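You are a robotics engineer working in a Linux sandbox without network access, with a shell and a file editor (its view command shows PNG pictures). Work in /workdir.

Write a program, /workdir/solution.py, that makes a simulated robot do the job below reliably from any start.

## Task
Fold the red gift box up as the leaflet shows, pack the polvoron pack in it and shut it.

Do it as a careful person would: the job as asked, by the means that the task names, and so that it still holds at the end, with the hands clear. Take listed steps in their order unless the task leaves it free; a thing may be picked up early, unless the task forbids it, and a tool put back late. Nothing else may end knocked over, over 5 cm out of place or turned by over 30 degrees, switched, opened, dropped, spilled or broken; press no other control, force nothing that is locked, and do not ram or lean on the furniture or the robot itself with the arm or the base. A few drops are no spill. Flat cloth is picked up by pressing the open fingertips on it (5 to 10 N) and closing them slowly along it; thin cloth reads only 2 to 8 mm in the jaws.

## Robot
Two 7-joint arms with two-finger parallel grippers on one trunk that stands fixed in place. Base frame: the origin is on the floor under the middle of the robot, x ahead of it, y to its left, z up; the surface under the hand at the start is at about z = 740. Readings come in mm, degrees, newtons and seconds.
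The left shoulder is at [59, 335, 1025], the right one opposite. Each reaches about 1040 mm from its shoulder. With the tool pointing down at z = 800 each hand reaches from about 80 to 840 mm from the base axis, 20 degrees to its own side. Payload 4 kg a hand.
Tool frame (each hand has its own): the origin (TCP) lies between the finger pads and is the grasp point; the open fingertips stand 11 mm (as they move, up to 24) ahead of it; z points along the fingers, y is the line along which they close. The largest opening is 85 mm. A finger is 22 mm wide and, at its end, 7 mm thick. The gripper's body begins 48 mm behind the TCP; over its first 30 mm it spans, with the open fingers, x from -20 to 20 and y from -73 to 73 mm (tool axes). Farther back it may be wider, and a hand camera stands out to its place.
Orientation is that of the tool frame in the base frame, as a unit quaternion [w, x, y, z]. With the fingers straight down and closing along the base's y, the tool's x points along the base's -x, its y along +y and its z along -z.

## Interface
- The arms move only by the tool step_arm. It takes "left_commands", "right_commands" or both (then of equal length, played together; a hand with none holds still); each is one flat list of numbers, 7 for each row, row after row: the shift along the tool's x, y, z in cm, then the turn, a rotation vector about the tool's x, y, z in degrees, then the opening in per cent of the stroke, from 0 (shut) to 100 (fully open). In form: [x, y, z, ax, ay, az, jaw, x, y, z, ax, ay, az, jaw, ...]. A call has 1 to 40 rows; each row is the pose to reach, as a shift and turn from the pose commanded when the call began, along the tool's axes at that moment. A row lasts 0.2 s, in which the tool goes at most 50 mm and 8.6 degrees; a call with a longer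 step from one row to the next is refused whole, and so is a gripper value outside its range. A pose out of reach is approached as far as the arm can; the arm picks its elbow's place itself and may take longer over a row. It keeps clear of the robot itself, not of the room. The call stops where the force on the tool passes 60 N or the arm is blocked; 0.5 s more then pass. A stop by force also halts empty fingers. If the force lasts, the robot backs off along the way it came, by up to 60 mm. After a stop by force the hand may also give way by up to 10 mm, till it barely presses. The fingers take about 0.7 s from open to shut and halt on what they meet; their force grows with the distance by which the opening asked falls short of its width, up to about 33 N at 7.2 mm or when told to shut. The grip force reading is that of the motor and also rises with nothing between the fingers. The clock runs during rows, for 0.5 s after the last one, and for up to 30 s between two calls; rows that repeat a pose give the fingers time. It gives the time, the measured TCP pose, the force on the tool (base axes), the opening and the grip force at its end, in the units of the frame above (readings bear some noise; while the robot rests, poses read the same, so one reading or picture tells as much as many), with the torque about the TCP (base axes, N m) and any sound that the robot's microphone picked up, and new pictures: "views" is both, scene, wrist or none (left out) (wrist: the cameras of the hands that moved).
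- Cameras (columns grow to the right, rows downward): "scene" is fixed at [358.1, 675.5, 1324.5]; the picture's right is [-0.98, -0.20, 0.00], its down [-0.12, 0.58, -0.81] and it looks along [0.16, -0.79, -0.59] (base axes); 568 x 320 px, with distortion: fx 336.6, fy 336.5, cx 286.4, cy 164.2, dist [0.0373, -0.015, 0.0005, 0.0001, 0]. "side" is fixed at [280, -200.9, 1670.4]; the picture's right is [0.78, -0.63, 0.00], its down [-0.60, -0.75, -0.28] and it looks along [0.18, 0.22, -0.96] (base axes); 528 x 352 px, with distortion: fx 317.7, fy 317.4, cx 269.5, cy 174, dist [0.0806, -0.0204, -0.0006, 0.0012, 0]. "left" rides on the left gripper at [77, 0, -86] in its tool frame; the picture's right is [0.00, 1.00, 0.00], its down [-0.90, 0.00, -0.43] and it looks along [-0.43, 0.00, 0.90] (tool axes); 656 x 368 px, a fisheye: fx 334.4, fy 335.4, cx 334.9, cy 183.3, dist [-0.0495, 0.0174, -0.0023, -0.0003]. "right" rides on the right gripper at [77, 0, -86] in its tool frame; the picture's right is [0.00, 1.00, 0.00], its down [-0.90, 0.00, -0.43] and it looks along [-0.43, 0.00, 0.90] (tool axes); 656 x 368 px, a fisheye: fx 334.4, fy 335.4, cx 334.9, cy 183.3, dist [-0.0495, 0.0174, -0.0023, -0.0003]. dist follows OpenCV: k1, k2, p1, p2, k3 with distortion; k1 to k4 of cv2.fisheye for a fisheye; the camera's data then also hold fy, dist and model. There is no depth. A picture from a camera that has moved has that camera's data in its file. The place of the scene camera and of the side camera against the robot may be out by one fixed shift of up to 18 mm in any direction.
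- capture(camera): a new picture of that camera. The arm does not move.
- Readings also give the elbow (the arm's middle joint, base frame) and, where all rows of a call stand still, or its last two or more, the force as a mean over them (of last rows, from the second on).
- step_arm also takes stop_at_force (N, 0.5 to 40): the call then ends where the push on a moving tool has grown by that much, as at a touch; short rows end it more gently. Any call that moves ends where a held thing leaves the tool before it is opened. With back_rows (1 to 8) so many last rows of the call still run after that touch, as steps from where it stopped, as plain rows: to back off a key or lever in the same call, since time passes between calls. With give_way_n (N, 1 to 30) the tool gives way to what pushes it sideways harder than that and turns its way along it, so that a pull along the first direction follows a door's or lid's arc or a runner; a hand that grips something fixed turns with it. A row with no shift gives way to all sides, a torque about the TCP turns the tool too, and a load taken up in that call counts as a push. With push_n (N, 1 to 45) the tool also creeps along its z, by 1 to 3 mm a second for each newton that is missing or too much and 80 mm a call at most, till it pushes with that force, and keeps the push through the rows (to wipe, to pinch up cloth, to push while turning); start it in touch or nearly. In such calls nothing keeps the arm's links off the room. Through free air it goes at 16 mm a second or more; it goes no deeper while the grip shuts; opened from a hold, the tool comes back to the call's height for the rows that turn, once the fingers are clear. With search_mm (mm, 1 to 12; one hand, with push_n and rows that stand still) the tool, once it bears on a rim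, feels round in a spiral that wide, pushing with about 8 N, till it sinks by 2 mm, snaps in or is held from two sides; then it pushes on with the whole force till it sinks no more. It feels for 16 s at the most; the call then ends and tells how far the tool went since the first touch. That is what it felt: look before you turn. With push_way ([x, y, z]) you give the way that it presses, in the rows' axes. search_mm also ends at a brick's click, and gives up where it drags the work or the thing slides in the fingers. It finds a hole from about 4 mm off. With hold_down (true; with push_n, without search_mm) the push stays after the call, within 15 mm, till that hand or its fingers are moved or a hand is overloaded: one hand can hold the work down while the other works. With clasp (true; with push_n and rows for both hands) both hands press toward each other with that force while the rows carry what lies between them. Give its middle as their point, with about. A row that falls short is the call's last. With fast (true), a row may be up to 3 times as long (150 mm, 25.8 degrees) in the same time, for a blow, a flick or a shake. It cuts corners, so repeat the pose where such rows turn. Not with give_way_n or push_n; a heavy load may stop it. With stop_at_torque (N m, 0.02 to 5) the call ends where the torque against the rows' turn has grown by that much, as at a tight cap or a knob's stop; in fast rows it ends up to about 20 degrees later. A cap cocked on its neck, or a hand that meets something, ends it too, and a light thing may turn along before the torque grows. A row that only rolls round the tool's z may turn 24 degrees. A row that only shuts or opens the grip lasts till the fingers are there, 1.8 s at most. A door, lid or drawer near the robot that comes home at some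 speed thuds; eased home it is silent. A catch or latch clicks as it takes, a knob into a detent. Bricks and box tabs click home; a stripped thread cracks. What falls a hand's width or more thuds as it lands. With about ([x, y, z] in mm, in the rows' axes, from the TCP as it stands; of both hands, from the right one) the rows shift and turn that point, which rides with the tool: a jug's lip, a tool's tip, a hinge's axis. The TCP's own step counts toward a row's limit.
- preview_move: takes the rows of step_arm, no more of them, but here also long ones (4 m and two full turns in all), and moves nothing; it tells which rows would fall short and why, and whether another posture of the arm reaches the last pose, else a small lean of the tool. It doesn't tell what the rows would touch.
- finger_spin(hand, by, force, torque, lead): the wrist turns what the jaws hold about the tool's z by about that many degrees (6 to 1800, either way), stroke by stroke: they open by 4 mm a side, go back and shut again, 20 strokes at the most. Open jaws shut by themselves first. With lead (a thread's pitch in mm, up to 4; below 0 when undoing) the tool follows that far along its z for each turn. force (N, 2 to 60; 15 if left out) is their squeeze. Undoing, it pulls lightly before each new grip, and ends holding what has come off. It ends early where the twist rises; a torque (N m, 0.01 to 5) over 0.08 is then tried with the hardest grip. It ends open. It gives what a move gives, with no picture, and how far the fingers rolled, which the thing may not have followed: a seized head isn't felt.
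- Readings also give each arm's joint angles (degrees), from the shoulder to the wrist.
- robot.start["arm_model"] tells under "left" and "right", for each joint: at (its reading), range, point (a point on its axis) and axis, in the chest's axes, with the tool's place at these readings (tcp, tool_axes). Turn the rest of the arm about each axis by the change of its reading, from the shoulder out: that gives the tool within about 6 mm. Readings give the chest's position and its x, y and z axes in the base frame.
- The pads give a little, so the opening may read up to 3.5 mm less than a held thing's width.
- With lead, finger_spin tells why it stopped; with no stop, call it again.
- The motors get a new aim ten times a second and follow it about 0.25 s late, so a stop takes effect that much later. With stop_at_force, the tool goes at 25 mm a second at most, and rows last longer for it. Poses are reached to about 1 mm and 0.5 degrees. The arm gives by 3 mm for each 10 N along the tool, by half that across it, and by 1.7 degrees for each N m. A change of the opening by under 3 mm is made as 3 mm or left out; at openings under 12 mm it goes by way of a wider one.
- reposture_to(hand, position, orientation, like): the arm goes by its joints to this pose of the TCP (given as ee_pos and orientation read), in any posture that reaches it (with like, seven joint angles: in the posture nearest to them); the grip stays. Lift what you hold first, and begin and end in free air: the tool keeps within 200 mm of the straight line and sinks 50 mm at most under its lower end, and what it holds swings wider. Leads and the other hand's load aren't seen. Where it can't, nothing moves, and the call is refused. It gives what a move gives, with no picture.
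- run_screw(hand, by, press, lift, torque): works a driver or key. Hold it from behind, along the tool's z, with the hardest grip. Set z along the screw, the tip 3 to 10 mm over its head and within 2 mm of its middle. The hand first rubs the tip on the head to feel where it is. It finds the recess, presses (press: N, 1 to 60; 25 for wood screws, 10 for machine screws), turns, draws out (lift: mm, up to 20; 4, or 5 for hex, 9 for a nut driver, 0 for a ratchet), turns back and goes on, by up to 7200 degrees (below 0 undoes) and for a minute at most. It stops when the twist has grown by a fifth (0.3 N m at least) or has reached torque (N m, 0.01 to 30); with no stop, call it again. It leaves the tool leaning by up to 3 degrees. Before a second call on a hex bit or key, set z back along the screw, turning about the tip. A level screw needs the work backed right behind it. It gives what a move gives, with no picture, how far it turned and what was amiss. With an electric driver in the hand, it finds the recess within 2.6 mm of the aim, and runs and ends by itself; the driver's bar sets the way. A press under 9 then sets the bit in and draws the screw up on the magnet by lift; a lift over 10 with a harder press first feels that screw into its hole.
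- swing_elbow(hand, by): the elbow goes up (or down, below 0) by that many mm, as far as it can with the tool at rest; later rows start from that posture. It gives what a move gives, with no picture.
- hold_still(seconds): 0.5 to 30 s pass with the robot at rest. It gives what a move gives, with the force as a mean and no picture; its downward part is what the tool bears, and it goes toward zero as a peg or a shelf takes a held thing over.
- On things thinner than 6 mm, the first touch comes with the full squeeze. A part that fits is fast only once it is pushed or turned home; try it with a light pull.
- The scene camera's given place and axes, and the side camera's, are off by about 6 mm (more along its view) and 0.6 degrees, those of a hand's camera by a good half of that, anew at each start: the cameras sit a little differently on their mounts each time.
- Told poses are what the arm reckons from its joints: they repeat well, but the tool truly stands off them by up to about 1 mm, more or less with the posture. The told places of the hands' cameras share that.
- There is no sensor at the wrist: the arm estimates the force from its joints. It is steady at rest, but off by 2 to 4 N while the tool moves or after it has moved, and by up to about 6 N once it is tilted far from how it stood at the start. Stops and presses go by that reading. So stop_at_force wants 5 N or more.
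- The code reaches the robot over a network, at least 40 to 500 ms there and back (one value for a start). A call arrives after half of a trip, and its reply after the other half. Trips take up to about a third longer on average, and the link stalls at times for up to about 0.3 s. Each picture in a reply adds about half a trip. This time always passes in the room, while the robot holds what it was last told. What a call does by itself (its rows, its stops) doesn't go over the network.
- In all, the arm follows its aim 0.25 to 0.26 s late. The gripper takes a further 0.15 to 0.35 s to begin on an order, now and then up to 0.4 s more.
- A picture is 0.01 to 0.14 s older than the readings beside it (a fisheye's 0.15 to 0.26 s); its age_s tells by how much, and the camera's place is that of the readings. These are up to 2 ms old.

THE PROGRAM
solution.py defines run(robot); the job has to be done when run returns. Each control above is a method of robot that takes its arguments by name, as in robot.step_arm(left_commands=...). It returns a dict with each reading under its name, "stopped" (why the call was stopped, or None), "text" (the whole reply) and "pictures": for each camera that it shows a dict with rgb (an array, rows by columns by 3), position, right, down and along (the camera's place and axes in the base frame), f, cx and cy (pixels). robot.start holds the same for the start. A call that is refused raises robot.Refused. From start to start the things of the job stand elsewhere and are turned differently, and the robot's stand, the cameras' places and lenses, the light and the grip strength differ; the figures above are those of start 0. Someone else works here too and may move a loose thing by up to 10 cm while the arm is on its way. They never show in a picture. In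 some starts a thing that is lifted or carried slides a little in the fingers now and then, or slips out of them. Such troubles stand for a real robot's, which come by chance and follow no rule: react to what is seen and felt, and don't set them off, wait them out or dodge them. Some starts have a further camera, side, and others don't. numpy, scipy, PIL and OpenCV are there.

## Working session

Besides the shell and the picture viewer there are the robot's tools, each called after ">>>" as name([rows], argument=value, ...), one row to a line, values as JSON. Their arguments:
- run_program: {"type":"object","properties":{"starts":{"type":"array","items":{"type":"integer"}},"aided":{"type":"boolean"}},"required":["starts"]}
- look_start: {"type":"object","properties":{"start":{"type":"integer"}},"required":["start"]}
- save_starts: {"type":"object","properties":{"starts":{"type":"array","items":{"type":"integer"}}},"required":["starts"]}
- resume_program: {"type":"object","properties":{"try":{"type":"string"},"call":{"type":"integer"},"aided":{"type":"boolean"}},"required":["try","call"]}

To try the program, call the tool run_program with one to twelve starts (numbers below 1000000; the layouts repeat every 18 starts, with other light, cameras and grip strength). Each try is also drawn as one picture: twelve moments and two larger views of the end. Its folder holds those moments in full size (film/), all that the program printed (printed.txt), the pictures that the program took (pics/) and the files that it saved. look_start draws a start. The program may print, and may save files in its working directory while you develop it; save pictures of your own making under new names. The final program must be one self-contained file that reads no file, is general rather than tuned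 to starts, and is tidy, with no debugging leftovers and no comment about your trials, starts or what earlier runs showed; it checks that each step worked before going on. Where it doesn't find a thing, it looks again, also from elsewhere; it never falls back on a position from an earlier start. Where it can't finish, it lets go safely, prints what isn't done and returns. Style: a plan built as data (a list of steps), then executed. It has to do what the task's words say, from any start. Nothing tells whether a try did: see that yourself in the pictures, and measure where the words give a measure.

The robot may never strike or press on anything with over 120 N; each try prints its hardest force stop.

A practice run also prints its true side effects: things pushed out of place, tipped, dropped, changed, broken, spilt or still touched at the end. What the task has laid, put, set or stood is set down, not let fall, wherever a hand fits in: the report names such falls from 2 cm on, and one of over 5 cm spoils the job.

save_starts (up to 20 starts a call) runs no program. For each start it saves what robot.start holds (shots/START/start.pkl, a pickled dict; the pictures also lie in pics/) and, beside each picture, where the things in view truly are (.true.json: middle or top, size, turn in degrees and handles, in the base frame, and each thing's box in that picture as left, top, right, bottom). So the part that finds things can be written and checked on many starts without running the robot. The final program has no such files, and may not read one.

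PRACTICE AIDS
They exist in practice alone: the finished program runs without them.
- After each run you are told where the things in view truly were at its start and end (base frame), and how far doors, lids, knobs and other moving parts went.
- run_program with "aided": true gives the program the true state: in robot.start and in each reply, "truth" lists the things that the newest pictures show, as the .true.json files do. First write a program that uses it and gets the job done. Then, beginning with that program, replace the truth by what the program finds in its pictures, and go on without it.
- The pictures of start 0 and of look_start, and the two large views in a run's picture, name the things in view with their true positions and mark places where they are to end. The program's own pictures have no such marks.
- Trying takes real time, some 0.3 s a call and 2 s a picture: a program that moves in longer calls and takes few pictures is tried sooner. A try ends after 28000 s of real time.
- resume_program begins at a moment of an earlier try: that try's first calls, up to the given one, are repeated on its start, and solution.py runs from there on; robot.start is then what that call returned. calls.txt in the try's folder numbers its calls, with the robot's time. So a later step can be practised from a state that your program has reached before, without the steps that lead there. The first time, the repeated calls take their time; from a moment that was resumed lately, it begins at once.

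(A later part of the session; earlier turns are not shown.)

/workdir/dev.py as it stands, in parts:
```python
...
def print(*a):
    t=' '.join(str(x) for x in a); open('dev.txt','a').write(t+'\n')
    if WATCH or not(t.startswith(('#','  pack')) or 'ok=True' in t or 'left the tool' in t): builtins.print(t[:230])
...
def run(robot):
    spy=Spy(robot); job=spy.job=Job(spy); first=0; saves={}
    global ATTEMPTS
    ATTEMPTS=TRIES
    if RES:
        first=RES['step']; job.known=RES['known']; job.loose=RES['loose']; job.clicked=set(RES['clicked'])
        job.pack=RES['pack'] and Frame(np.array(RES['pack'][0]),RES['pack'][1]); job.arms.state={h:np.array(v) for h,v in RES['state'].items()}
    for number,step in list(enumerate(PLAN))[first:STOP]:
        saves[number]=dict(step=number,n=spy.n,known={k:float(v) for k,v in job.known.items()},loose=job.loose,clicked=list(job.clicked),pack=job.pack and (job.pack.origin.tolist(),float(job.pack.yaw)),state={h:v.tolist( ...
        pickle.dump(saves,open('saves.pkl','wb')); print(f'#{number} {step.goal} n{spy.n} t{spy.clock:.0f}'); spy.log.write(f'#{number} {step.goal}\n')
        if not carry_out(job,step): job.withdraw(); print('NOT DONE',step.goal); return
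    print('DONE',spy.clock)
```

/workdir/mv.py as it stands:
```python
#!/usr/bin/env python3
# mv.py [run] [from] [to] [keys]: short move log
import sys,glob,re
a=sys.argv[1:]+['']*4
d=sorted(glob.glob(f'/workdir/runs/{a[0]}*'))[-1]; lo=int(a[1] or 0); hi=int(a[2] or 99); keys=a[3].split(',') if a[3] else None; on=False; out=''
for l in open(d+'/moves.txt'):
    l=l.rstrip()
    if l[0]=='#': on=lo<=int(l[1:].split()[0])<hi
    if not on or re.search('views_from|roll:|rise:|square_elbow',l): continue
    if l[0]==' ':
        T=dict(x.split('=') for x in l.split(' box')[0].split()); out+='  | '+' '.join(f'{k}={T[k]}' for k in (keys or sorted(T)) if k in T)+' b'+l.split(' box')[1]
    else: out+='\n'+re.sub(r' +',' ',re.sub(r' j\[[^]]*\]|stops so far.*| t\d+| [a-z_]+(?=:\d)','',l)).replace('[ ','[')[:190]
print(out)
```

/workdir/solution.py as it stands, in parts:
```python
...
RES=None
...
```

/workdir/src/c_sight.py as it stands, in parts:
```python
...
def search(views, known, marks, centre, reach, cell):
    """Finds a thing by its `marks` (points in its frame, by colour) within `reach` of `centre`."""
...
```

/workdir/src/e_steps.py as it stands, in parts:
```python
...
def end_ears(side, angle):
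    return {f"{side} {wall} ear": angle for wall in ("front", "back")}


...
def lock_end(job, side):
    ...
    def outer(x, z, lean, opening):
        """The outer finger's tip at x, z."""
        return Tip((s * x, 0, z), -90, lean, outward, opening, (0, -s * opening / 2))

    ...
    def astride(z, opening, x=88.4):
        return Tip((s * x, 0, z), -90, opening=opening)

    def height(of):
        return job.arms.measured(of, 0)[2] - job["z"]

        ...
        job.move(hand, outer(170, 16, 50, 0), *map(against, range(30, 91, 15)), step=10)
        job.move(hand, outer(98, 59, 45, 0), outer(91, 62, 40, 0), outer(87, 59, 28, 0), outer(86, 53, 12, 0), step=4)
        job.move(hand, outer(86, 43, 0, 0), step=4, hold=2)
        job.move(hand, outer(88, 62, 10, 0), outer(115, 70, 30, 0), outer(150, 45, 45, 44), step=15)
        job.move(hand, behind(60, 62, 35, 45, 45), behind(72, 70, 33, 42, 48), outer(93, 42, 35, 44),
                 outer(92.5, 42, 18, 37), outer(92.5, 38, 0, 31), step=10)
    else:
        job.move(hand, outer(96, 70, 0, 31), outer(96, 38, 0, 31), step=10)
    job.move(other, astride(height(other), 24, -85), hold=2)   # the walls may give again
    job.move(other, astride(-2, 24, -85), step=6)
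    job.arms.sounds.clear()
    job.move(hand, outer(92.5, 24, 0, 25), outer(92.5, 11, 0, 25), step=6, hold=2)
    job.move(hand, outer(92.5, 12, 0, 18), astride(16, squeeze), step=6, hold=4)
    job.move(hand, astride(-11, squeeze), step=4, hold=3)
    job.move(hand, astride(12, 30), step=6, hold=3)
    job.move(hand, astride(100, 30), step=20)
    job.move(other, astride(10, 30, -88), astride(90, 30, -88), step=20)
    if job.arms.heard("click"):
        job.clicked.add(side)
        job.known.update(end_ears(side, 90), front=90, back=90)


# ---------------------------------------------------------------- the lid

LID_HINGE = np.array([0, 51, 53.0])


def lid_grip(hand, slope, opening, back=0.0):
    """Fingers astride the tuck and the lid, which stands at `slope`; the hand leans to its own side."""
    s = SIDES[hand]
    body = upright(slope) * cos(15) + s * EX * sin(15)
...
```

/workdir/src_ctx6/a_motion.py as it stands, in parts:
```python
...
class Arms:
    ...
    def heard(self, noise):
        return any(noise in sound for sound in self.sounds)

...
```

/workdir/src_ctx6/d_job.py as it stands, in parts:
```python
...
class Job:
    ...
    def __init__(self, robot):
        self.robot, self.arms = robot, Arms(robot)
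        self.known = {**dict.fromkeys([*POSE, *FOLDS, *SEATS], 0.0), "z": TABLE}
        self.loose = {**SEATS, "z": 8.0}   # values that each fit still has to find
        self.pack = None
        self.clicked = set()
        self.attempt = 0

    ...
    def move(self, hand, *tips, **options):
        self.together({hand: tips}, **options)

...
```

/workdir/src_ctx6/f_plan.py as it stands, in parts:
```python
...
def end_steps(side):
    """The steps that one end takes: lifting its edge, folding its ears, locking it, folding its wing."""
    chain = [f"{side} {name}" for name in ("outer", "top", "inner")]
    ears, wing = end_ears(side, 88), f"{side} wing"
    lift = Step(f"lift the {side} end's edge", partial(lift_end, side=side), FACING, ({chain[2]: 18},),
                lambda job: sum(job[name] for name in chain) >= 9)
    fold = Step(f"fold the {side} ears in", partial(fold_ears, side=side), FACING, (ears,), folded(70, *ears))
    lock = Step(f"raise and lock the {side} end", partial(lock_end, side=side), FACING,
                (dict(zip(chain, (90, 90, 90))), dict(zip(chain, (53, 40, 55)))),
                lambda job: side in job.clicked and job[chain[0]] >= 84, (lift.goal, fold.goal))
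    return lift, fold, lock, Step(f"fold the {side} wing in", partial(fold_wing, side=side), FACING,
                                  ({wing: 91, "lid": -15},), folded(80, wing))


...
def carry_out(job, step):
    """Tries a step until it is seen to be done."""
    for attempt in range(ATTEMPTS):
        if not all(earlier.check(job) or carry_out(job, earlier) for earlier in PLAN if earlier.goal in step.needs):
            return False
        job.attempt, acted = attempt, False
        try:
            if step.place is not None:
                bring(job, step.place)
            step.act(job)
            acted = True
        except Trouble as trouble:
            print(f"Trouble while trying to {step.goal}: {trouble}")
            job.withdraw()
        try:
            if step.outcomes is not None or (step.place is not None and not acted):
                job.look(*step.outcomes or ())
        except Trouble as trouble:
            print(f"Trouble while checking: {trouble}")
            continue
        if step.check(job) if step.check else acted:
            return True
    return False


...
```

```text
truly, at the end (base frame, mm): red gift box middle [412.0, 130.0, 741.0], turned -88.0 degrees; polvoron pack middle [402.0, 128.0, 755.0], turned -87.0 degrees; red gift box inside top [416.0, 130.0, 742.0], turned -88.0 degrees; red gift box right wall top middle [415.0, 41.0, 793.0], turned to 93.1 degrees (shut 90.0, open 0.0); red gift box left wall top middle [409.0, 218.0, 793.0], turned to 90.6 degrees (shut 90.0, open 0.0); red gift box right lid wing middle [414.0, 48.0, 772.0], turned to 91.2 degrees (shut 90.0, open 0.0); red gift box right back ear middle [444.0, 42.0, 765.0], turned to 89.4 degrees (shut 90.0, open 0.0); red gift box right outer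 wall middle [415.0, 39.0, 767.0], turned to 89.5 degrees (shut 90.0, open 0.0); red gift box right inner wall middle [415.0, 44.0, 767.0], turned to 86.1 degrees (shut 90.0, open 0.0); red gift box lid middle [412.0, 130.0, 791.0], turned to 91.5 degrees (shut 90.0, open 0.0); red gift box right front ear middle [386.0, 40.0, 766.0], turned to 89.4 degrees (shut 90.0, open 0.0); red gift box left back ear middle [437.0, 219.0, 765.0], turned to 89.4 degrees (shut 90.0, open 0.0); red gift box left lid wing middle [408.0, 212.0, 772.0], turned to 91.4 degrees (shut 90.0, open 0.0); red gift box left outer wall middle [409.0, 221.0, 767.0], turned to 89.5 degrees (shut 90.0, open 0.0); red gift box left inner wall middle [409.0, 216.0, 768.0], turned to 88.6 degrees (shut 90.0, open 0.0); red gift box back wall middle [462.0, 132.0, 767.0], turned to 90.9 degrees (shut 90.0, open 0.0)
truly, parts that move: red gift box right inner wall turns from 90 (shut) to 0 (open) degrees: -0 at the start, -0.1 to 108.4 on the way, 86.1 at the end; red gift box front wall turns from 90 (shut) to 0 (open) degrees: 0 at the start, -1 to 163.6 on the way, 89.3 at the end; red gift box left front ear turns from 90 (shut) to 0 (open) degrees: -0 at the start, -71.9 to 167.5 on the way, 89.4 at the end; red gift box right wall top turns from 90 (shut) to 0 (open) degrees: -0 at the start, -0 to 99.5 on the way, 93.1 at the end; red gift box right outer wall turns from 90 (shut) to 0 (open) degrees: -0 at the start, -0 to 90.4 on the way, 89.5 at the end; red gift box right back ear turns from 90 (shut) to 0 (open) degrees: 0 at the start, -81.9 to 167.7 on the way, 89.4 at the end; red gift box left outer wall turns from 90 (shut) to 0 (open) degrees: -0 at the start, -2 to 90.5 on the way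, 89.5 at the end; red gift box left wall top turns from 90 (shut) to 0 (open) degrees: -0 at the start, -0 to 102.9 on the way, 90.6 at the end
DONE 954.3

start 21: the program ran to its end; ended at 688 s after 327 calls; force stops 1, the hardest at 60 N; side effects: none; picture: runs/053_start21/film.png
truly, at the start (base frame, mm): red gift box middle [441.0, 284.0, 741.0], turned -96.0 degrees; polvoron pack middle [433.0, -95.0, 753.0], turned -91.0 degrees; red gift box inside top [445.0, 284.0, 742.0], turned -96.0 degrees; red gift box left inner wall middle [459.0, 456.0, 741.0], turned to -0.0 degrees (shut 90.0, open 0.0); red gift box left wall top middle [457.0, 429.0, 741.0], turned to -0.0 degrees (shut 90.0, open 0.0); red gift box left back ear middle [528.0, 386.0, 741.0], turned to 0.0 degrees (shut 90.0, open 0.0); red gift box left outer wall middle [454.0, 401.0, 741.0], turned to -0.0 degrees (shut 90.0, open 0.0); red gift box left lid wing middle [606.0, 369.0, 741.0], turned to 0.0 degrees (shut 90.0, open 0.0); red gift box right inner wall middle [423.0, 113.0, 741.0], turned to -0.0 degrees (shut 90.0, open 0.0); red gift box left front ear middle [378.0, 402.0, 741.0], turned to -0.0 degrees (shut 90.0, open 0.0); red gift box right wall top middle [426.0, 140.0, 741.0], turned to -0.0 degrees (shut 90.0, open 0.0); red gift box right outer wall middle [429.0, 168.0, 741.0], turned to -0.0 degrees (shut 90.0, open 0.0); red gift box right front ear middle [355.0, 183.0, 741.0], turned to -0.0 degrees (shut 90.0, open 0.0); red gift box back wall middle [518.0, 276.0, 741.0], turned to -0.0 degrees (shut 90.0, open 0.0); red gift box right back ear middle [505.0, 167.0, 741.0], turned to 0.0 degrees (shut 90.0, open 0.0); red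 gift box lid middle [593.0, 269.0, 741.0], turned to -0.0 degrees (shut 90.0, open 0.0)
truly, at the end (base frame, mm): red gift box middle [407.0, 128.0, 741.0], turned -89.0 degrees; polvoron pack middle [450.0, -270.0, 753.0], turned -180.0 degrees; red gift box inside top [411.0, 128.0, 742.0], turned -89.0 degrees; red gift box left lid wing middle [477.0, 231.0, 839.0], turned to 0.2 degrees (shut 90.0, open 0.0); red gift box right lid wing middle [481.0, 28.0, 839.0], turned to 0.2 degrees (shut 90.0, open 0.0); red gift box tuck flap middle [509.0, 130.0, 904.0], turned to 4.1 degrees (shut 90.0, open 0.0); red gift box right wall top middle [409.0, 39.0, 793.0], turned to 95.1 degrees (shut 90.0, open 0.0); red gift box lid middle [479.0, 129.0, 838.0], turned to -27.1 degrees (shut 90.0, open 0.0); red gift box right outer wall middle [409.0, 37.0, 767.0], turned to 89.5 degrees (shut 90.0, open 0.0); red gift box right inner wall middle [409.0, 42.0, 767.0], turned to 84.1 degrees (shut 90.0, open 0.0); red gift box right front ear middle [380.0, 39.0, 765.0], turned to 89.5 degrees (shut 90.0, open 0.0); red gift box left front ear middle [376.0, 217.0, 765.0], turned to 85.6 degrees (shut 90.0, open 0.0); red gift box left back ear middle [433.0, 218.0, 765.0], turned to 86.7 degrees (shut 90.0, open 0.0); red gift box right back ear middle [437.0, 40.0, 765.0], turned to 89.5 degrees (shut 90.0, open 0.0); red gift box left inner wall middle [403.0, 299.0, 749.0], turned to 17.9 degrees (shut 90.0, open 0.0); red gift box left wall top middle [404.0, 273.0, 741.0], turned to 0.4 degrees (shut 90.0, open 0.0)
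truly, parts that move: red gift box left inner wall turns from 90 (shut) to 0 (open) degrees: -0 at the start, -0.2 to 41.4 on the way, 17.9 at the end; red gift box left wall top turns from 90 (shut) to 0 (open) degrees: -0 at the start, -0 to 11.9 on the way, 0.4 at the end; red gift box left back ear turns from 90 (shut) to 0 (open) degrees: 0 at the start, -81.9 to 167.5 on the way, 86.7 at the end; red gift box left outer wall turns from 90 (shut) to 0 (open) degrees: -0 at the start, -0 to 1.1 on the way, -0 at the end; red gift box left lid wing turns from 90 (shut) to 0 (open) degrees: 0 at the start, 0 to 0.3 on the way, 0.2 at the end; red gift box right inner wall turns from 90 (shut) to 0 (open) degrees: -0 at the start, -0.1 to 105.7 on the way, 84.1 at the end; red gift box left front ear turns from 90 (shut) to 0 (open) degrees: -0 at the start, -73 to 165.5 on the way, 85.6 at the end; red gift box right wall top turns from 90 (shut) to 0 (open) degrees: -0 at the start, -0 to 100.1 on the way, 95.1 at the end
  ! 279 t607 lock_end:1124 R[88.4  1.2  6.1] F[ 0 -1 -1] w6.3 g15 j[ 35  48 -20  93  22  44 116] stopped in row 8 (left hand): the force on the tool passed its limit at 60 N (the readings heard: click stops so far: 1, the hardest 
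Trouble while trying to raise and lock the right end: stopped in row 8 (left hand): the force on the tool passed its limit at 60 N (the readings are from after the stop); the commanded pose is now the measured one
  retry 1 n 288 raise and lock the right end
  retry 2 n 308 raise and lock the right end
NOT DONE raise and lock the right end

start 22: the program ran to its end; ended at 798 s after 384 calls; force stops 0; side effects: none; picture: runs/053_start22/film.png
truly, at the start (base frame, mm): red gift box middle [383.0, 96.0, 741.0], turned -90.0 degrees; polvoron pack middle [426.0, -288.0, 753.0], turned -91.0 degrees; red gift box inside top [387.0, 96.0, 742.0], turned -90.0 degrees; red gift box left back ear middle [458.0, 207.0, 741.0], turned to 0.0 degrees (shut 90.0, open 0.0); red gift box back wall middle [460.0, 96.0, 741.0], turned to -0.0 degrees (shut 90.0, open 0.0); red gift box left outer wall middle [383.0, 213.0, 741.0], turned to -0.0 degrees (shut 90.0, open 0.0); red gift box left wall top middle [383.0, 242.0, 741.0], turned to -0.0 degrees (shut 90.0, open 0.0); red gift box left lid wing middle [537.0, 198.0, 741.0], turned to 0.0 degrees (shut 90.0, open 0.0); red gift box lid middle [536.0, 96.0, 741.0], turned to -0.0 degrees (shut 90.0, open 0.0); red gift box left inner wall middle [383.0, 269.0, 741.0], turned to -0.0 degrees (shut 90.0, open 0.0); red gift box left front ear middle [308.0, 207.0, 741.0], turned to -0.0 degrees (shut 90.0, open 0.0); red gift box front wall middle [306.0, 97.0, 741.0], turned to 0.0 degrees (shut 90.0, open 0.0); red gift box right inner wall middle [382.0, -76.0, 741.0], turned to -0.0 degrees (shut 90.0, open 0.0); red gift box right wall top middle [382.0, -49.0, 741.0], turned to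 -0.0 degrees (shut 90.0, open 0.0); red gift box right back ear middle [458.0, -14.0, 741.0], turned to 0.0 degrees (shut 90.0, open 0.0); red gift box right outer wall middle [382.0, -21.0, 741.0], turned to -0.0 degrees (shut 90.0, open 0.0)
truly, at the end (base frame, mm): red gift box middle [416.0, 131.0, 741.0], turned -89.0 degrees; polvoron pack middle [413.0, 133.0, 755.0], turned -89.0 degrees; red gift box inside top [420.0, 131.0, 742.0], turned -89.0 degrees; red gift box right wall top middle [418.0, 43.0, 793.0], turned to 94.4 degrees (shut 90.0, open 0.0); red gift box left wall top middle [415.0, 220.0, 793.0], turned to 94.7 degrees (shut 90.0, open 0.0); red gift box right lid wing middle [417.0, 49.0, 772.0], turned to 90.0 degrees (shut 90.0, open 0.0); red gift box right back ear middle [446.0, 43.0, 765.0], turned to 89.5 degrees (shut 90.0, open 0.0); red gift box right outer wall middle [418.0, 40.0, 767.0], turned to 89.5 degrees (shut 90.0, open 0.0); red gift box right inner wall middle [418.0, 45.0, 767.0], turned to 84.8 degrees (shut 90.0, open 0.0); red gift box lid middle [416.0, 131.0, 791.0], turned to 91.2 degrees (shut 90.0, open 0.0); red gift box right front ear middle [388.0, 42.0, 766.0], turned to 89.4 degrees (shut 90.0, open 0.0); red gift box left back ear middle [444.0, 220.0, 765.0], turned to 89.5 degrees (shut 90.0, open 0.0); red gift box left lid wing middle [415.0, 214.0, 772.0], turned to 90.6 degrees (shut 90.0, open 0.0); red gift box left outer wall middle [415.0, 222.0, 767.0], turned to 89.5 degrees (shut 90.0, open 0.0); red gift box left inner wall middle [415.0, 217.0, 767.0], turned to 84.5 degrees (shut 90.0, open 0.0); red gift box back wall middle [467.0, 132.0, 767.0], turned to 91.2 degrees (shut 90.0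, open 0.0)
truly, parts that move: red gift box left back ear turns from 90 (shut) to 0 (open) degrees: 0 at the start, -81.9 to 167.6 on the way, 89.5 at the end; red gift box back wall turns from 90 (shut) to 0 (open) degrees: -0 at the start, -0 to 168.1 on the way, 91.2 at the end; red gift box left outer wall turns from 90 (shut) to 0 (open) degrees: -0 at the start, -0 to 90.4 on the way, 89.5 at the end; red gift box left wall top turns from 90 (shut) to 0 (open) degrees: -0 at the start, -0 to 102.1 on the way, 94.7 at the end; red gift box left lid wing turns from 90 (shut) to 0 (open) degrees: 0 at the start, 0 to 172 on the way, 90.6 at the end; red gift box lid turns from 90 (shut) to 0 (open) degrees: -0 at the start, -52.5 to 91.2 on the way, 91.2 at the end; red gift box left inner wall turns from 90 (shut) to 0 (open) degrees: -0 at the start, -0.1 to 108.2 on the way, 84.5 at the end; red gift box left front ear turns from 90 (shut) to 0 (open) degrees: -0 at the start, -73 to 164.6 on the way, 89.4 at the end
DONE 797.2

start 24: the program ran to its end; ended at 804 s after 397 calls; force stops 0; side effects: none; picture: runs/053_start24/film.png
truly, at the start (base frame, mm): red gift box middle [402.0, 169.0, 741.0], turned -124.0 degrees; polvoron pack middle [421.0, -148.0, 753.0], turned -90.0 degrees; red gift box inside top [406.0, 167.0, 742.0], turned -124.0 degrees; red gift box left inner wall middle [498.0, 313.0, 741.0], turned to -0.0 degrees (shut 90.0, open 0.0); red gift box left wall top middle [483.0, 290.0, 741.0], turned to -0.0 degrees (shut 90.0, open 0.0); red gift box left outer wall middle [467.0, 266.0, 741.0], turned to -0.0 degrees (shut 90.0, open 0.0); red gift box left back ear middle [526.0, 219.0, 741.0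], turned to 0.0 degrees (shut 90.0, open 0.0); red gift box left front ear middle [401.0, 302.0, 741.0], turned to -0.0 degrees (shut 90.0, open 0.0); red gift box left lid wing middle [587.0, 167.0, 741.0], turned to 0.0 degrees (shut 90.0, open 0.0); red gift box right lid wing middle [474.0, -2.0, 741.0], turned to 0.0 degrees (shut 90.0, open 0.0); red gift box right back ear middle [404.0, 35.0, 741.0], turned to 0.0 degrees (shut 90.0, open 0.0); red gift box back wall middle [466.0, 126.0, 741.0], turned to -0.0 degrees (shut 90.0, open 0.0); red gift box front wall middle [339.0, 211.0, 741.0], turned to 0.0 degrees (shut 90.0, open 0.0); red gift box lid middle [529.0, 84.0, 741.0], turned to -0.0 degrees (shut 90.0, open 0.0); red gift box tuck flap middle [590.0, 43.0, 741.0], turned to -0.0 degrees (shut 90.0, open 0.0); red gift box right inner wall middle [306.0, 25.0, 741.0], turned to -0.0 degrees (shut 90.0, open 0.0)
truly, at the end (base frame, mm): red gift box middle [415.0, 135.0, 741.0], turned -89.0 degrees; polvoron pack middle [412.0, 136.0, 755.0], turned -90.0 degrees; red gift box inside top [419.0, 135.0, 742.0], turned -89.0 degrees; red gift box right wall top middle [417.0, 46.0, 793.0], turned to 94.5 degrees (shut 90.0, open 0.0); red gift box left wall top middle [413.0, 223.0, 793.0], turned to 91.6 degrees (shut 90.0, open 0.0); red gift box right lid wing middle [416.0, 52.0, 772.0], turned to 90.0 degrees (shut 90.0, open 0.0); red gift box right back ear middle [445.0, 47.0, 765.0], turned to 89.5 degrees (shut 90.0, open 0.0); red gift box right outer wall middle [417.0, 44.0, 767.0], turned to 89.5 degrees (shut 90.0, open 0.0); red gift box right inner wall middle [417.0, 49.0, 767.0], turned to 84.7 degrees (shut 90.0, open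 0.0); red gift box lid middle [415.0, 135.0, 791.0], turned to 91.2 degrees (shut 90.0, open 0.0); red gift box right front ear middle [388.0, 45.0, 766.0], turned to 89.4 degrees (shut 90.0, open 0.0); red gift box left back ear middle [441.0, 224.0, 765.0], turned to 89.5 degrees (shut 90.0, open 0.0); red gift box left lid wing middle [412.0, 217.0, 772.0], turned to 90.1 degrees (shut 90.0, open 0.0); red gift box left outer wall middle [413.0, 226.0, 767.0], turned to 89.5 degrees (shut 90.0, open 0.0); red gift box left inner wall middle [413.0, 220.0, 767.0], turned to 87.6 degrees (shut 90.0, open 0.0); red gift box back wall middle [465.0, 136.0, 767.0], turned to 91.2 degrees (shut 90.0, open 0.0)
truly, parts that move: red gift box left inner wall turns from 90 (shut) to 0 (open) degrees: -0 at the start, -0.2 to 106.3 on the way, 87.6 at the end; red gift box left wall top turns from 90 (shut) to 0 (open) degrees: -0 at the start, -0 to 102.5 on the way, 91.6 at the end; red gift box left outer wall turns from 90 (shut) to 0 (open) degrees: -0 at the start, -0 to 90.3 on the way, 89.5 at the end; red gift box left back ear turns from 90 (shut) to 0 (open) degrees: 0 at the start, -81 to 167.4 on the way, 89.5 at the end; red gift box left front ear turns from 90 (shut) to 0 (open) degrees: -0 at the start, -72.4 to 165.9 on the way, 89.4 at the end; red gift box left lid wing turns from 90 (shut) to 0 (open) degrees: 0 at the start, 0 to 172 on the way, 90.1 at the end; red gift box right lid wing turns from 90 (shut) to 0 (open) degrees: 0 at the start, 0 to 172 on the way, 90 at the end; red gift box right back ear turns from 90 (shut) to 0 (open) degrees: 0 at the start, -81 to 168.6 on the way, 89.5 at the end
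DONE 803.9

start 25: the program ran to its end; ended at 867 s after 382 calls; force stops 0; side effects: none; picture: runs/053_start25/film.png
truly, at the start (base frame, mm): red gift box middle [441.0, 203.0, 741.0], turned -9.0 degrees; polvoron pack middle [436.0, -136.0, 753.0], turned -90.0 degrees; red gift box inside top [442.0, 207.0, 742.0], turned -9.0 degrees; red gift box right lid wing middle [564.0, 341.0, 741.0], turned to 0.0 degrees (shut 90.0, open 0.0); red gift box lid middle [464.0, 354.0, 741.0], turned to -0.0 degrees (shut 90.0, open 0.0); red gift box tuck flap middle [474.0, 426.0, 741.0], turned to -0.0 degrees (shut 90.0, open 0.0); red gift box back wall middle [452.0, 279.0, 741.0], turned to -0.0 degrees (shut 90.0, open 0.0); red gift box right back ear middle [561.0, 261.0, 741.0], turned to 0.0 degrees (shut 90.0, open 0.0); red gift box left lid wing middle [363.0, 371.0, 741.0], turned to 0.0 degrees (shut 90.0, open 0.0); red gift box right outer wall middle [557.0, 186.0, 741.0], turned to -0.0 degrees (shut 90.0, open 0.0); red gift box left back ear middle [343.0, 294.0, 741.0], turned to 0.0 degrees (shut 90.0, open 0.0); red gift box right wall top middle [585.0, 182.0, 741.0], turned to -0.0 degrees (shut 90.0, open 0.0); red gift box front wall middle [430.0, 127.0, 741.0], turned to 0.0 degrees (shut 90.0, open 0.0); red gift box right front ear middle [539.0, 112.0, 741.0], turned to -0.0 degrees (shut 90.0, open 0.0); red gift box right inner wall middle [612.0, 177.0, 741.0], turned to -0.0 degrees (shut 90.0, open 0.0); red gift box left outer wall middle [325.0, 220.0, 741.0], turned to -0.0 degrees (shut 90.0, open 0.0)
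truly, at the end (base frame, mm): red gift box middle [410.0, 124.0, 741.0], turned -87.0 degrees; polvoron pack middle [397.0, 117.0, 755.0], turned -83.0 degrees; red gift box inside top [414.0, 124.0, 742.0], turned -87.0 degrees; red gift box right wall top middle [415.0, 35.0, 793.0], turned to 93.2 degrees (shut 90.0, open 0.0); red gift box left wall top middle [405.0, 212.0, 793.0], turned to 93.1 degrees (shut 90.0, open 0.0); red gift box right lid wing middle [414.0, 42.0, 772.0], turned to 90.6 degrees (shut 90.0, open 0.0); red gift box right back ear middle [444.0, 37.0, 765.0], turned to 89.5 degrees (shut 90.0, open 0.0); red gift box right outer wall middle [415.0, 33.0, 767.0], turned to 89.5 degrees (shut 90.0, open 0.0); red gift box right inner wall middle [415.0, 38.0, 767.0], turned to 86.0 degrees (shut 90.0, open 0.0); red gift box lid middle [410.0, 124.0, 791.0], turned to 91.4 degrees (shut 90.0, open 0.0); red gift box right front ear middle [386.0, 34.0, 766.0], turned to 89.4 degrees (shut 90.0, open 0.0); red gift box left back ear middle [434.0, 214.0, 765.0], turned to 89.5 degrees (shut 90.0, open 0.0); red gift box left lid wing middle [405.0, 206.0, 772.0], turned to 90.8 degrees (shut 90.0, open 0.0); red gift box left outer wall middle [405.0, 215.0, 767.0], turned to 89.5 degrees (shut 90.0, open 0.0); red gift box left inner wall middle [405.0, 209.0, 767.0], turned to 86.1 degrees (shut 90.0, open 0.0); red gift box back wall middle [461.0, 127.0, 767.0], turned to 91.1 degrees (shut 90.0, open 0.0)
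truly, parts that move: red gift box right lid wing turns from 90 (shut) to 0 (open) degrees: 0 at the start, 0 to 172 on the way, 90.6 at the end; red gift box lid turns from 90 (shut) to 0 (open) degrees: -0 at the start, -53.4 to 91.4 on the way, 91.4 at the end; red gift box tuck flap turns from 90 (shut) to 0 (open) degrees: -0 at the start, -3.1 to 108.4 on the way, 88.1 at the end; red gift box back wall turns from 90 (shut) to 0 (open) degrees: -0 at the start, -0 to 170.1 on the way, 91.1 at the end; red gift box right back ear turns from 90 (shut) to 0 (open) degrees: 0 at the start, -81.9 to 165.9 on the way, 89.5 at the end; red gift box left lid wing turns from 90 (shut) to 0 (open) degrees: 0 at the start, 0 to 172 on the way, 90.8 at the end; red gift box right outer wall turns from 90 (shut) to 0 (open) degrees: -0 at the start, -0 to 90.4 on the way, 89.5 at the end; red gift box left back ear turns from 90 (shut) to 0 (open) degrees: 0 at the start, -81.9 to 165.9 on the way, 89.5 at the end
DONE 866.0

start 26: the program ran to its end; ended at 859 s after 395 calls; force stops 0; side effects: none; picture: runs/053_start26/film.png
truly, at the start (base frame, mm): red gift box middle [420.0, 191.0, 741.0], turned -79.0 degrees; polvoron pack middle [434.0, -225.0, 753.0], turned -90.0 degrees; red gift box inside top [424.0, 192.0, 742.0], turned -79.0 degrees; red gift box left back ear middle [474.0, 314.0, 741.0], turned to 0.0 degrees (shut 90.0, open 0.0); red gift box left outer wall middle [399.0, 306.0, 741.0], turned to -0.0 degrees (shut 90.0, open 0.0); red gift box left wall top middle [394.0, 334.0, 741.0], turned to -0.0 degrees (shut 90.0, open 0.0); red gift box left inner wall middle [389.0, 361.0, 741.0], turned to -0.0 degrees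 (shut 90.0, open 0.0); red gift box left front ear middle [326.0, 286.0, 741.0], turned to -0.0 degrees (shut 90.0, open 0.0); red gift box left lid wing middle [554.0, 320.0, 741.0], turned to 0.0 degrees (shut 90.0, open 0.0); red gift box back wall middle [496.0, 206.0, 741.0], turned to -0.0 degrees (shut 90.0, open 0.0); red gift box right inner wall middle [452.0, 21.0, 741.0], turned to -0.0 degrees (shut 90.0, open 0.0); red gift box lid middle [571.0, 219.0, 741.0], turned to -0.0 degrees (shut 90.0, open 0.0); red gift box front wall middle [345.0, 177.0, 741.0], turned to 0.0 degrees (shut 90.0, open 0.0); red gift box right wall top middle [447.0, 49.0, 741.0], turned to -0.0 degrees (shut 90.0, open 0.0); red gift box right outer wall middle [442.0, 76.0, 741.0], turned to -0.0 degrees (shut 90.0, open 0.0); red gift box right back ear middle [515.0, 97.0, 741.0], turned to 0.0 degrees (shut 90.0, open 0.0)
truly, at the end (base frame, mm): red gift box middle [415.0, 132.0, 741.0], turned -90.0 degrees; polvoron pack middle [414.0, 131.0, 755.0], turned -90.0 degrees; red gift box inside top [419.0, 132.0, 742.0], turned -90.0 degrees; red gift box right wall top middle [415.0, 43.0, 793.0], turned to 94.4 degrees (shut 90.0, open 0.0); red gift box left wall top middle [415.0, 220.0, 793.0], turned to 94.7 degrees (shut 90.0, open 0.0); red gift box right lid wing middle [414.0, 49.0, 772.0], turned to 90.4 degrees (shut 90.0, open 0.0); red gift box right back ear middle [443.0, 43.0, 765.0], turned to 89.5 degrees (shut 90.0, open 0.0); red gift box right outer wall middle [415.0, 41.0, 767.0], turned to 89.5 degrees (shut 90.0, open 0.0); red gift box right inner wall middle [415.0, 46.0, 767.0], turned to 84.8 degrees (shut 90.0, open 0.0); red gift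 box lid middle [415.0, 132.0, 791.0], turned to 91.2 degrees (shut 90.0, open 0.0); red gift box right front ear middle [385.0, 43.0, 766.0], turned to 89.4 degrees (shut 90.0, open 0.0); red gift box left back ear middle [443.0, 220.0, 765.0], turned to 89.5 degrees (shut 90.0, open 0.0); red gift box left lid wing middle [414.0, 214.0, 772.0], turned to 90.5 degrees (shut 90.0, open 0.0); red gift box left outer wall middle [415.0, 223.0, 767.0], turned to 89.5 degrees (shut 90.0, open 0.0); red gift box left inner wall middle [415.0, 217.0, 767.0], turned to 84.4 degrees (shut 90.0, open 0.0); red gift box back wall middle [465.0, 131.0, 767.0], turned to 91.2 degrees (shut 90.0, open 0.0)
truly, parts that move: red gift box left back ear turns from 90 (shut) to 0 (open) degrees: 0 at the start, -81.9 to 167.2 on the way, 89.5 at the end; red gift box left outer wall turns from 90 (shut) to 0 (open) degrees: -0 at the start, -0 to 90.5 on the way, 89.5 at the end; red gift box left wall top turns from 90 (shut) to 0 (open) degrees: -0 at the start, -0 to 103.1 on the way, 94.7 at the end; red gift box left inner wall turns from 90 (shut) to 0 (open) degrees: -0 at the start, -0.1 to 108.2 on the way, 84.4 at the end; red gift box left front ear turns from 90 (shut) to 0 (open) degrees: -0 at the start, -72.9 to 165.1 on the way, 89.4 at the end; red gift box left lid wing turns from 90 (shut) to 0 (open) degrees: 0 at the start, 0 to 172 on the way, 90.5 at the end; red gift box back wall turns from 90 (shut) to 0 (open) degrees: -0 at the start, -0 to 168.6 on the way, 91.2 at the end; red gift box right inner wall turns from 90 (shut) to 0 (open) degrees: -0 at the start, -0.1 to 108.8 on the way, 84.8 at the end
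DONE 858.4

start 28: the program ran to its end; ended at 851 s after 393 calls; force stops 0; side effects: none; picture: runs/053_start28/film.png
truly, at the start (base frame, mm): red gift box middle [483.0, 105.0, 741.0], turned -102.0 degrees; polvoron pack middle [478.0, -184.0, 753.0], turned -89.0 degrees; red gift box inside top [487.0, 104.0, 742.0], turned -102.0 degrees; red gift box right inner wall middle [446.0, -64.0, 741.0], turned to -0.0 degrees (shut 90.0, open 0.0); red gift box right wall top middle [452.0, -37.0, 741.0], turned to -0.0 degrees (shut 90.0, open 0.0); red gift box right back ear middle [533.0, -19.0, 741.0], turned to 0.0 degrees (shut 90.0, open 0.0); red gift box right outer wall middle [458.0, -9.0, 741.0], turned to -0.0 degrees (shut 90.0, open 0.0); red gift box right lid wing middle [612.0, -28.0, 741.0], turned to 0.0 degrees (shut 90.0, open 0.0); red gift box left inner wall middle [520.0, 274.0, 741.0], turned to -0.0 degrees (shut 90.0, open 0.0); red gift box left wall top middle [514.0, 247.0, 741.0], turned to -0.0 degrees (shut 90.0, open 0.0); red gift box left outer wall middle [508.0, 219.0, 741.0], turned to -0.0 degrees (shut 90.0, open 0.0); red gift box left front ear middle [433.0, 229.0, 741.0], turned to -0.0 degrees (shut 90.0, open 0.0); red gift box left back ear middle [581.0, 197.0, 741.0], turned to 0.0 degrees (shut 90.0, open 0.0); red gift box right front ear middle [386.0, 13.0, 741.0], turned to -0.0 degrees (shut 90.0, open 0.0); red gift box back wall middle [559.0, 88.0, 741.0], turned to -0.0 degrees (shut 90.0, open 0.0); red gift box left lid wing middle [656.0, 171.0, 741.0], turned to 0.0 degrees (shut 90.0, open 0.0)
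truly, at the end (base frame, mm): red gift box middle [417.0, 125.0, 741.0], turned -88.0 degrees; polvoron pack middle [406.0, 121.0, 755.0], turned -86.0 degrees; red gift box inside top [421.0, 125.0, 742.0], turned -88.0 degrees; red gift box right wall top middle [420.0, 37.0, 793.0], turned to 91.7 degrees (shut 90.0, open 0.0); red gift box left wall top middle [413.0, 214.0, 793.0], turned to 90.2 degrees (shut 90.0, open 0.0); red gift box right lid wing middle [419.0, 43.0, 772.0], turned to 90.2 degrees (shut 90.0, open 0.0); red gift box right back ear middle [448.0, 38.0, 765.0], turned to 89.4 degrees (shut 90.0, open 0.0); red gift box right outer wall middle [420.0, 34.0, 767.0], turned to 89.5 degrees (shut 90.0, open 0.0); red gift box right inner wall middle [420.0, 39.0, 767.0], turned to 87.5 degrees (shut 90.0, open 0.0); red gift box lid middle [417.0, 125.0, 791.0], turned to 91.5 degrees (shut 90.0, open 0.0); red gift box right front ear middle [390.0, 36.0, 766.0], turned to 89.4 degrees (shut 90.0, open 0.0); red gift box left back ear middle [442.0, 215.0, 765.0], turned to 89.4 degrees (shut 90.0, open 0.0); red gift box left lid wing middle [413.0, 208.0, 772.0], turned to 90.3 degrees (shut 90.0, open 0.0); red gift box left outer wall middle [413.0, 216.0, 767.0], turned to 89.5 degrees (shut 90.0, open 0.0); red gift box left inner wall middle [414.0, 211.0, 768.0], turned to 89.0 degrees (shut 90.0, open 0.0); red gift box back wall middle [467.0, 127.0, 767.0], turned to 90.9 degrees (shut 90.0, open 0.0)
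truly, parts that move: red gift box right inner wall turns from 90 (shut) to 0 (open) degrees: -0 at the start, -0.1 to 107.4 on the way, 87.5 at the end; red gift box right wall top turns from 90 (shut) to 0 (open) degrees: -0 at the start, -0 to 100 on the way, 91.7 at the end; red gift box right back ear turns from 90 (shut) to 0 (open) degrees: 0 at the start, -81.9 to 167.3 on the way, 89.4 at the end; red gift box right outer wall turns from 90 (shut) to 0 (open) degrees: -0 at the start, -0.5 to 90.4 on the way, 89.5 at the end; red gift box right lid wing turns from 90 (shut) to 0 (open) degrees: 0 at the start, 0 to 172 on the way, 90.2 at the end; red gift box left inner wall turns from 90 (shut) to 0 (open) degrees: -0 at the start, -0 to 105.5 on the way, 89 at the end; red gift box left wall top turns from 90 (shut) to 0 (open) degrees: -0 at the start, -0 to 102.9 on the way, 90.2 at the end; red gift box left outer wall turns from 90 (shut) to 0 (open) degrees: -0 at the start, -0.1 to 90.4 on the way, 89.5 at the end
DONE 850.1
```

```bash
cd /workdir; grep -nE "^(27[0-9]|28[0-2]) " runs/053_start21/moves.txt | cut -c1-420; grep -B3 -A2 "passed its limit" runs/050_start12/moves.txt | cut -c1-330 | head -8;  grep -B3 -A2 "passed its limit" runs/048_start4/moves.txt | cut -c1-330 | head -8
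```

```text
238:270 t586 lock_end:1111 R[96.  -0.2 40. ] F[ 0 -1 -3] w0.0 g29 j[-19  67 -55 121  33  -1 141]  
239:271 t589 lock_end:1112 R[85.4  0.  56.2] F[ 2 -1  5] w0.0 g28 j[ 20  42 -32 101  22  34 120]  
240:272 t591 lock_end:1113 R[84.8  0.  54.5] F[ 5 -4 19] w0.0 g26 j[ 31  44 -26  91  24  50 114]  
241:273 t593 lock_end:1114 R[134.8  -0.5  61.2] F[-1 -2 -2] w44.4 g0 j[-23  60 -57 122  26   6 145]  
242:274 t597 lock_end:1115 R[76.6 -0.1 40.9] F[ 1 -1  2] w30.9 g0 j[ 35  45 -21  90  20  48 117]  
243:275 t598 lock_end:1119 L[-85.9   0.2   5.4] F[0 1 0] w24.0 g0 j[ -2  39 -29 122  39  29 123]  
244:276 t600 lock_end:1120 L[-85.7  -0.1   1.5] F[ 0  1 11] w24.0 g0 j[ -2  40 -28 122  40  28 122]  
245:277 t602 lock_end:1122 R[79.8  0.2 11.4] F[0 0 1] w24.9 g0 j[ 36  48 -20  92  21  44 116]  
246:278 t605 lock_end:1123 R[88.1  0.  14.9] F[-2 -1 -1] w6.3 g15 j[ 34  47 -20  93  21  44 117]  
247:279 t607 lock_end:1124 R[88.4  1.2  6.1] F[ 0 -1 -1] w6.3 g15 j[ 35  48 -20  93  22  44 116] stopped in row 8 (left hand): the force on the tool passed its limit at 60 N (the readings are from after the stop); the commanded pose is now the measured one heard: click stops so far: 1, the hardest at 60 N
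248:280 t608 withdraw:692 L[-85.4   0.5   2.1] F[2 0 2] w44.1 g0 j[ -2  40 -28 122  40  28 122]  stops so far: 1, the hardest at 60 N
249:281 t610 withdraw:692 L[-85.6   0.2  71.4] F[2 2 0] w44.1 g0 j[ -9  32 -38 119  31  39 130]  stops so far: 1, the hardest at 60 N
250:282 t612 withdraw:692 R[88.   1.5  7.3] F[ 1 -1  0] w26.4 g0 j[ 35  48 -20  92  22  44 116]  stops so far: 1, the hardest at 60 N
291 t674 lock_end:1117 R[85.1  0.  17.7] F[-1 -3  0] w24.4 g0 j[ 33  47 -22  92  23  45 117]  
292 t676 lock_end:1118 R[81.2  0.1  0.3] F[-3 -3 11] w26.0 g2 j[ 34  49 -21  93  24  42 116]  
293 t678 lock_end:1120 L[-79.6  -0.4  10.7] F[ 0 -1 -1] w25.5 g0 j[-19  52 -59 121  65  49  96]  
294 t680 lock_end:1121 L[-86.7   0.4  14.6] F[-1  0  0] w6.5 g24 j[-20  52 -60 121  64  49  98] stopped in row 4 (right hand): the force on the tool passed its limit at 60 N (the readings are from after the stop); the commanded pose is now the measured one stops so far: 1, the hardest at 60 N
295 t682 withdraw:690 L[-85.7  -0.   14.4] F[ 1 -1  0] w29.1 g0 j[-20  52 -60 121  64  49  97]  stops so far: 1, the hardest at 60 N
296 t684 withdraw:690 L[-86.    0.2  84.1] F[ 1  0 -1] w29.1 g0 j[-25  45 -69 118  52  57 106]  stops so far: 1, the hardest at 60 N
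243 t516 lock_end:1090 L[-85.    0.4   4.1] F[-2  0  0] w24.1 g0 j[ -2  40 -28 121  39  29 123]  
244 t517 lock_end:1091 L[-84.7   0.1   1.1] F[-4 -4 17] w24.8 g2 j[ -1  40 -28 121  39  28 122]  
245 t519 lock_end:1093 R[79.9  0.1 10.5] F[ 0 -1  1] w25.1 g0 j[ 34  49 -23  91  24  45 114]  
246 t521 lock_end:1094 R[86.7  0.1 14.3] F[ 0  0 -2] w6.3 g22 j[ 33  48 -23  93  24  44 114] stopped in row 4 (left hand): the force on the tool passed its limit at 60 N (the readings are from after the stop); the commanded pose is now the measured one stops so far: 1, the hardest at 60 N
247 t523 withdraw:678 L[-83.9   0.7   1.6] F[-1  1  2] w43.9 g0 j[ -1  40 -28 121  40  28 122]  stops so far: 1, the hardest at 60 N
248 t525 withdraw:678 L[-84.1   0.5  72. ] F[ 0  1 -2] w43.9 g0 j[ -9  32 -38 118  31  40 130]  stops so far: 1, the hardest at 60 N
```

```bash
cd /workdir && for d in runs/053_*; do echo "$(basename $d): $(grep -E '^  pack' $d/dev.txt | sed -E 's/.*\] \(//; s/, 0\)//; s/\.0//g; s/  pack None/NONE/' | uniq | tr '\n' '|')"; done; grep -h "look n" runs/053_*/dev.txt | python3 -c "
import sys,re,numpy as np
E=[]
for l in sys.stdin:
    m=re.search(r'err \[(.*?)\]',l)
    if m:
        e=np.array(m.group(1).split(),float); E.append(e)
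        if np.abs(e[:2]).max()>2.5 or 'ok=False' in l: print(l.rstrip()[:150])
print(len(E),np.sqrt((np.array(E)**2).mean(0)))"; grep -h "  !" runs/053_*/dev.txt | sed -E 's/.* t[0-9]+ ([a-z_]+:[0-9]+).*(stopped in row [0-9]+ \([a-z]+ hand\): .{20}).*/\1 \2/; s/row [0-9]+//' | sort | uniq -c
```

```text
053_start18: 485, -272, 753, -91|449, -270, 753, -180|412, 123, 755, -89|
053_start19: 469, -186, 753, -91|451, -270, 753, -180|409, 131, 755, -91|
053_start20: 480, -125, 753, -90|451, -270, 753, 180|410, 123, 755, -89|
053_start21: 433, -95, 753, -91|451, -253, 753, -175|391, -247, 753, -175|450, -270, 753, -180|
053_start22: 426, -288, 753, -91|451, -270, 753, -179|411, 132, 755, -89|
053_start23: 486, -125, 753, -91|535, -154, 753, -92|451, -269, 753, -180|414, 132, 755, -89|
053_start24: 421, -148, 753, -90|451, -269, 753, 180|410, 136, 755, -90|
053_start25: 436, -136, 753, -90|452, -270, 753, -180|408, 122, 755, -88|
053_start26: 434, -225, 753, -90|450, -271, 753, -180|411, 128, 755, -90|
053_start27: 469, -201, 753, -90|451, -271, 753, -180|410, 128, 755, -89|
053_start28: 478, -184, 753, -89|450, -270, 753, -180|413, 120, 755, -89|
053_start35: 525, -212, 753, -91|451, -270, 753, -180|409, 128, 755, -89|
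  look n58 ok=True sh0.95/0.99 box 361,64,-75 err [ 0.8 -2.7  0.3]
246 [0.70819822 0.92841328 0.34186243]
      1 lock_end:1124 stopped in  (left hand): the force on the too
      1 move_pack:887 stopped in  (right hand): the held thing left 
      7 shut_lid:1199 stopped in  (left hand): the held thing left 
      1 shut_lid:1204 stopped in  (left hand): the held thing left 
```

```bash
cd /workdir && head -22 runs/053_start21/dev.txt | cut -c1-260; ./mv.py 053_start21 3 4; grep -E "move_pack|take_pack" runs/053_start23/moves.txt | cut -c1-120 | head -12
```

```text
#0 take a stand n0 t0
#1 find the box and the pack n2 t17
  look n11 ok=True sh0.99/0.99 box 441,285,-96 err [0.3 0.9 0.1] 
  pack [433.5 -94.6 -91.3] (433.0, -95.0, 753.0, -91.0, 0)
#2 feel the table n11 t26
  look n21 ok=True sh0.99/0.99 box 441,285,-96 err [ 0.1 -0.2  0.1] 
#3 put the pack aside n21 t55
  pack [434.3 -95.2 -91.8] (433.0, -95.0, 753.0, -91.0, 0)
  pack [434.6 -96.  -91.1] (433.0, -95.0, 753.0, -91.0, 0)
  ! 31 t76 move_pack:887 R[545.8  66.1  25.7] F[ 0 -1  0] w48.3 g0 j[  4  35  -7 116   7  29 -14] stopped in row 16 (right hand): the held thing left the tool; the commanded pose is now th 
Trouble while trying to put the pack aside: stopped in row 16 (right hand): the held thing left the tool; the commanded pose is now the measured one
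  pack [ 452.1 -252.5 -175.3] (451.0, -253.0, 753.0, -175.0, 0)
  pack [ 451.8 -254.5 -175.3] (451.0, -253.0, 753.0, -175.0, 0)
  pack [ 391.2 -248.5 -175.5] (391.0, -247.0, 753.0, -175.0, 0)
  pack [ 391.1 -248.4 -175.5] (391.0, -247.0, 753.0, -175.0, 0)
  pack [ 449.5 -271.9 -180. ] (450.0, -270.0, 753.0, -180.0, 0)
#4 calibrate the cameras n54 t117
  look n66 ok=True sh1.00/0.99 box 366,96,-96 err [-0.3 -0.9  0.3] 
  look n76 ok=True sh0.99/0.99 box 364,38,-53 err [-0.3 -0.  -0.2] 
  look n88 ok=True sh0.99/0.99 box 405,25,-1 err [-1.2 -0.4  0.5] 
#5 lift the tuck's edge n105 t215
  look n121 ok=True sh0.99/0.99 box 406,24,-0 err [0.3 0.3 0.5] tu=17(17)

#3 put the pack aside
22:632 L[-172.3 -37.8 259.9] F[1 1 1] w0.0 g26
25:634 R[378.4 31.2 108.6] F[0 -1 -1] w70.5 g0
27:861 R[378.2 32.4 65.1] F[0 0 -1] w70.5 g0
29:865 R[379.2 32.8 10.9] F[0 -1 0] w70.5 g0
30:868 R[379.8 32.4 11.4] F[0 0 0] w51.9 g18
31:887 R[545.8 66.1 25.7] F[0 -1 0] w48.3 g0 stopped in row 16 (right hand): the held thing left the tool; the commanded pose is now the measured one
32:692 R[545.8 65.8 25.4] F[0 -2 4] w69.6 g0
33:692 R[545.7 65.7 95.9] F[0 0 -1] w69.6 g0
39:632 L[-171.4 -38.3 289.9] F[4 2 0] w0.0 g27
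42:634 R[533.3 65.4 109.6] F[0 0 0] w69.9 g0
44:861 R[535.5 65.5 64.8] F[0 -1 -1] w69.9 g0
46:861 R[535.4 5.4 64.8] F[0 -1 1] w69.9 g0
48:865 R[535.3 4.7 11.2] F[2 0 0] w69.9 g0
49:868 R[535.1 5.2 11.7] F[0 0 0] w51.9 g18
50:887 R[551.1 65.5 23.1] F[1 0 -1] w51.9 g18
51:888 R[551.2 66.1 12. ] F[-1 -1 -1] w51.9 g17
52:889 R[551.2 66. 11.1] F[0 0 0] w60.3 g0
53:890 R[551.2 65.8 110.5] F[0 0 0] w60.3 g0
27 t66 take_pack:861 R[241.5 152.   65.2] F[-1  1  1] w70.3 g0 j[ -3  48 -47  98  42  54  28]  
29 t68 take_pack:861 R[262.4 206.5  64.8] F[-2  1  1] w70.3 g0 j[ -6  50 -46  90  41  58  35]  
31 t71 take_pack:865 R[262.8 205.2  11.1] F[0 1 0] w70.3 g0 j[ -4  55 -43  92  46  51  31]  
32 t73 take_pack:868 R[262.6 205.3  11.3] F[-1  0  0] w52.1 g18 j[ -5  55 -43  92  45  52  31]  
33 t77 move_pack:887 R[390.9 141.3  24. ] F[0 1 0] w52.1 g18 j[ -7  38 -22 115  25  32 -32]  
34 t78 move_pack:888 R[390.1 141.1  12. ] F[-1  2 -1] w52.1 g18 j[ -6  39 -20 116  26  30 -33]  
35 t79 move_pack:889 R[390.2 141.2  11.5] F[-1  2  1] w60.4 g0 j[ -6  39 -20 116  26  30 -34]  
36 t82 move_pack:890 R[390.3 141.  110.5] F[-2 -1  3] w60.4 g0 j[-12  28 -29 111  19  46 -27]  
303 t599 take_pack:861 R[403.8  34.8  64.8] F[-1  1  2] w70.0 g0 j[-18  36 -38 114  33  41 -40]  
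305 t602 take_pack:865 R[403.2  35.3  11.1] F[1 2 3] w70.0 g0 j[-14  42 -32 116  40  33 -46]  
306 t604 take_pack:868 R[403.9  35.4  11.5] F[0 0 2] w52.1 g19 j[-14  42 -32 115  40  34 -46]  
307 t611 move_pack:887 R[-0.3 -0.1 24.9] F[-1  2  0] w52.1 g19 j[ 29  63 -52  74  50  66   5]  
```

```bash
cd /workdir && python3 - <<'E'
p='src/e_steps.py'; s=open(p).read()
old=s[s.index("    job.move(other, astride(height(other), 24, -85), hold=2)"):s.index("# ---------------------------------------------------------------- the lid")]
new='''    job.known.update(end_ears(side, 90), front=90, back=90)
    job.move(other, astride(height(other), 30, -88), hold=2)   # the long walls have to give again
    job.move(other, astride(90, 30, -88), step=20)
    job.move(hand, outer(92.5, 24, 0, 25), outer(92.5, 11, 0, 25), step=6, hold=2)
    job.move(hand, outer(92.5, 12, 0, 18), astride(16, squeeze), step=6, hold=4)
    job.move(hand, astride(-11, squeeze), step=4, hold=3)
    job.move(hand, astride(12, 30), step=6, hold=3)
    job.move(hand, astride(100, 30), step=20)


'''
s=s.replace(old,new); open(p,'w').write(s)
p='src/f_plan.py'; s=open(p).read()
s=s.replace('lambda job: side in job.clicked and job[chain[0]] >= 84','lambda job: job.arms.heard("click") and job[chain[0]] >= 84')
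s=s.replace('''    """Tries a step until it is seen to be done."""
''','''    """Tries a step until it is seen to be done."""
    job.arms.sounds.clear()
''')
open(p,'w').write(s)
p='src/d_job.py'; s=open(p).read()
s=s.replace("        self.clicked = set()\n",""); open(p,'w').write(s)
p='dev.py'; s=open(p).read()
s=s.replace("; job.clicked=set(RES['clicked'])","").replace("clicked=list(job.clicked),",""); open(p,'w').write(s)
E
grep -n "clicked" src/*.py dev.py dry2.py; python3 mk.py 053_start21 13 stop=15 watch=lock_end tries=1
```

```text
resume 053_start21 call 258
```

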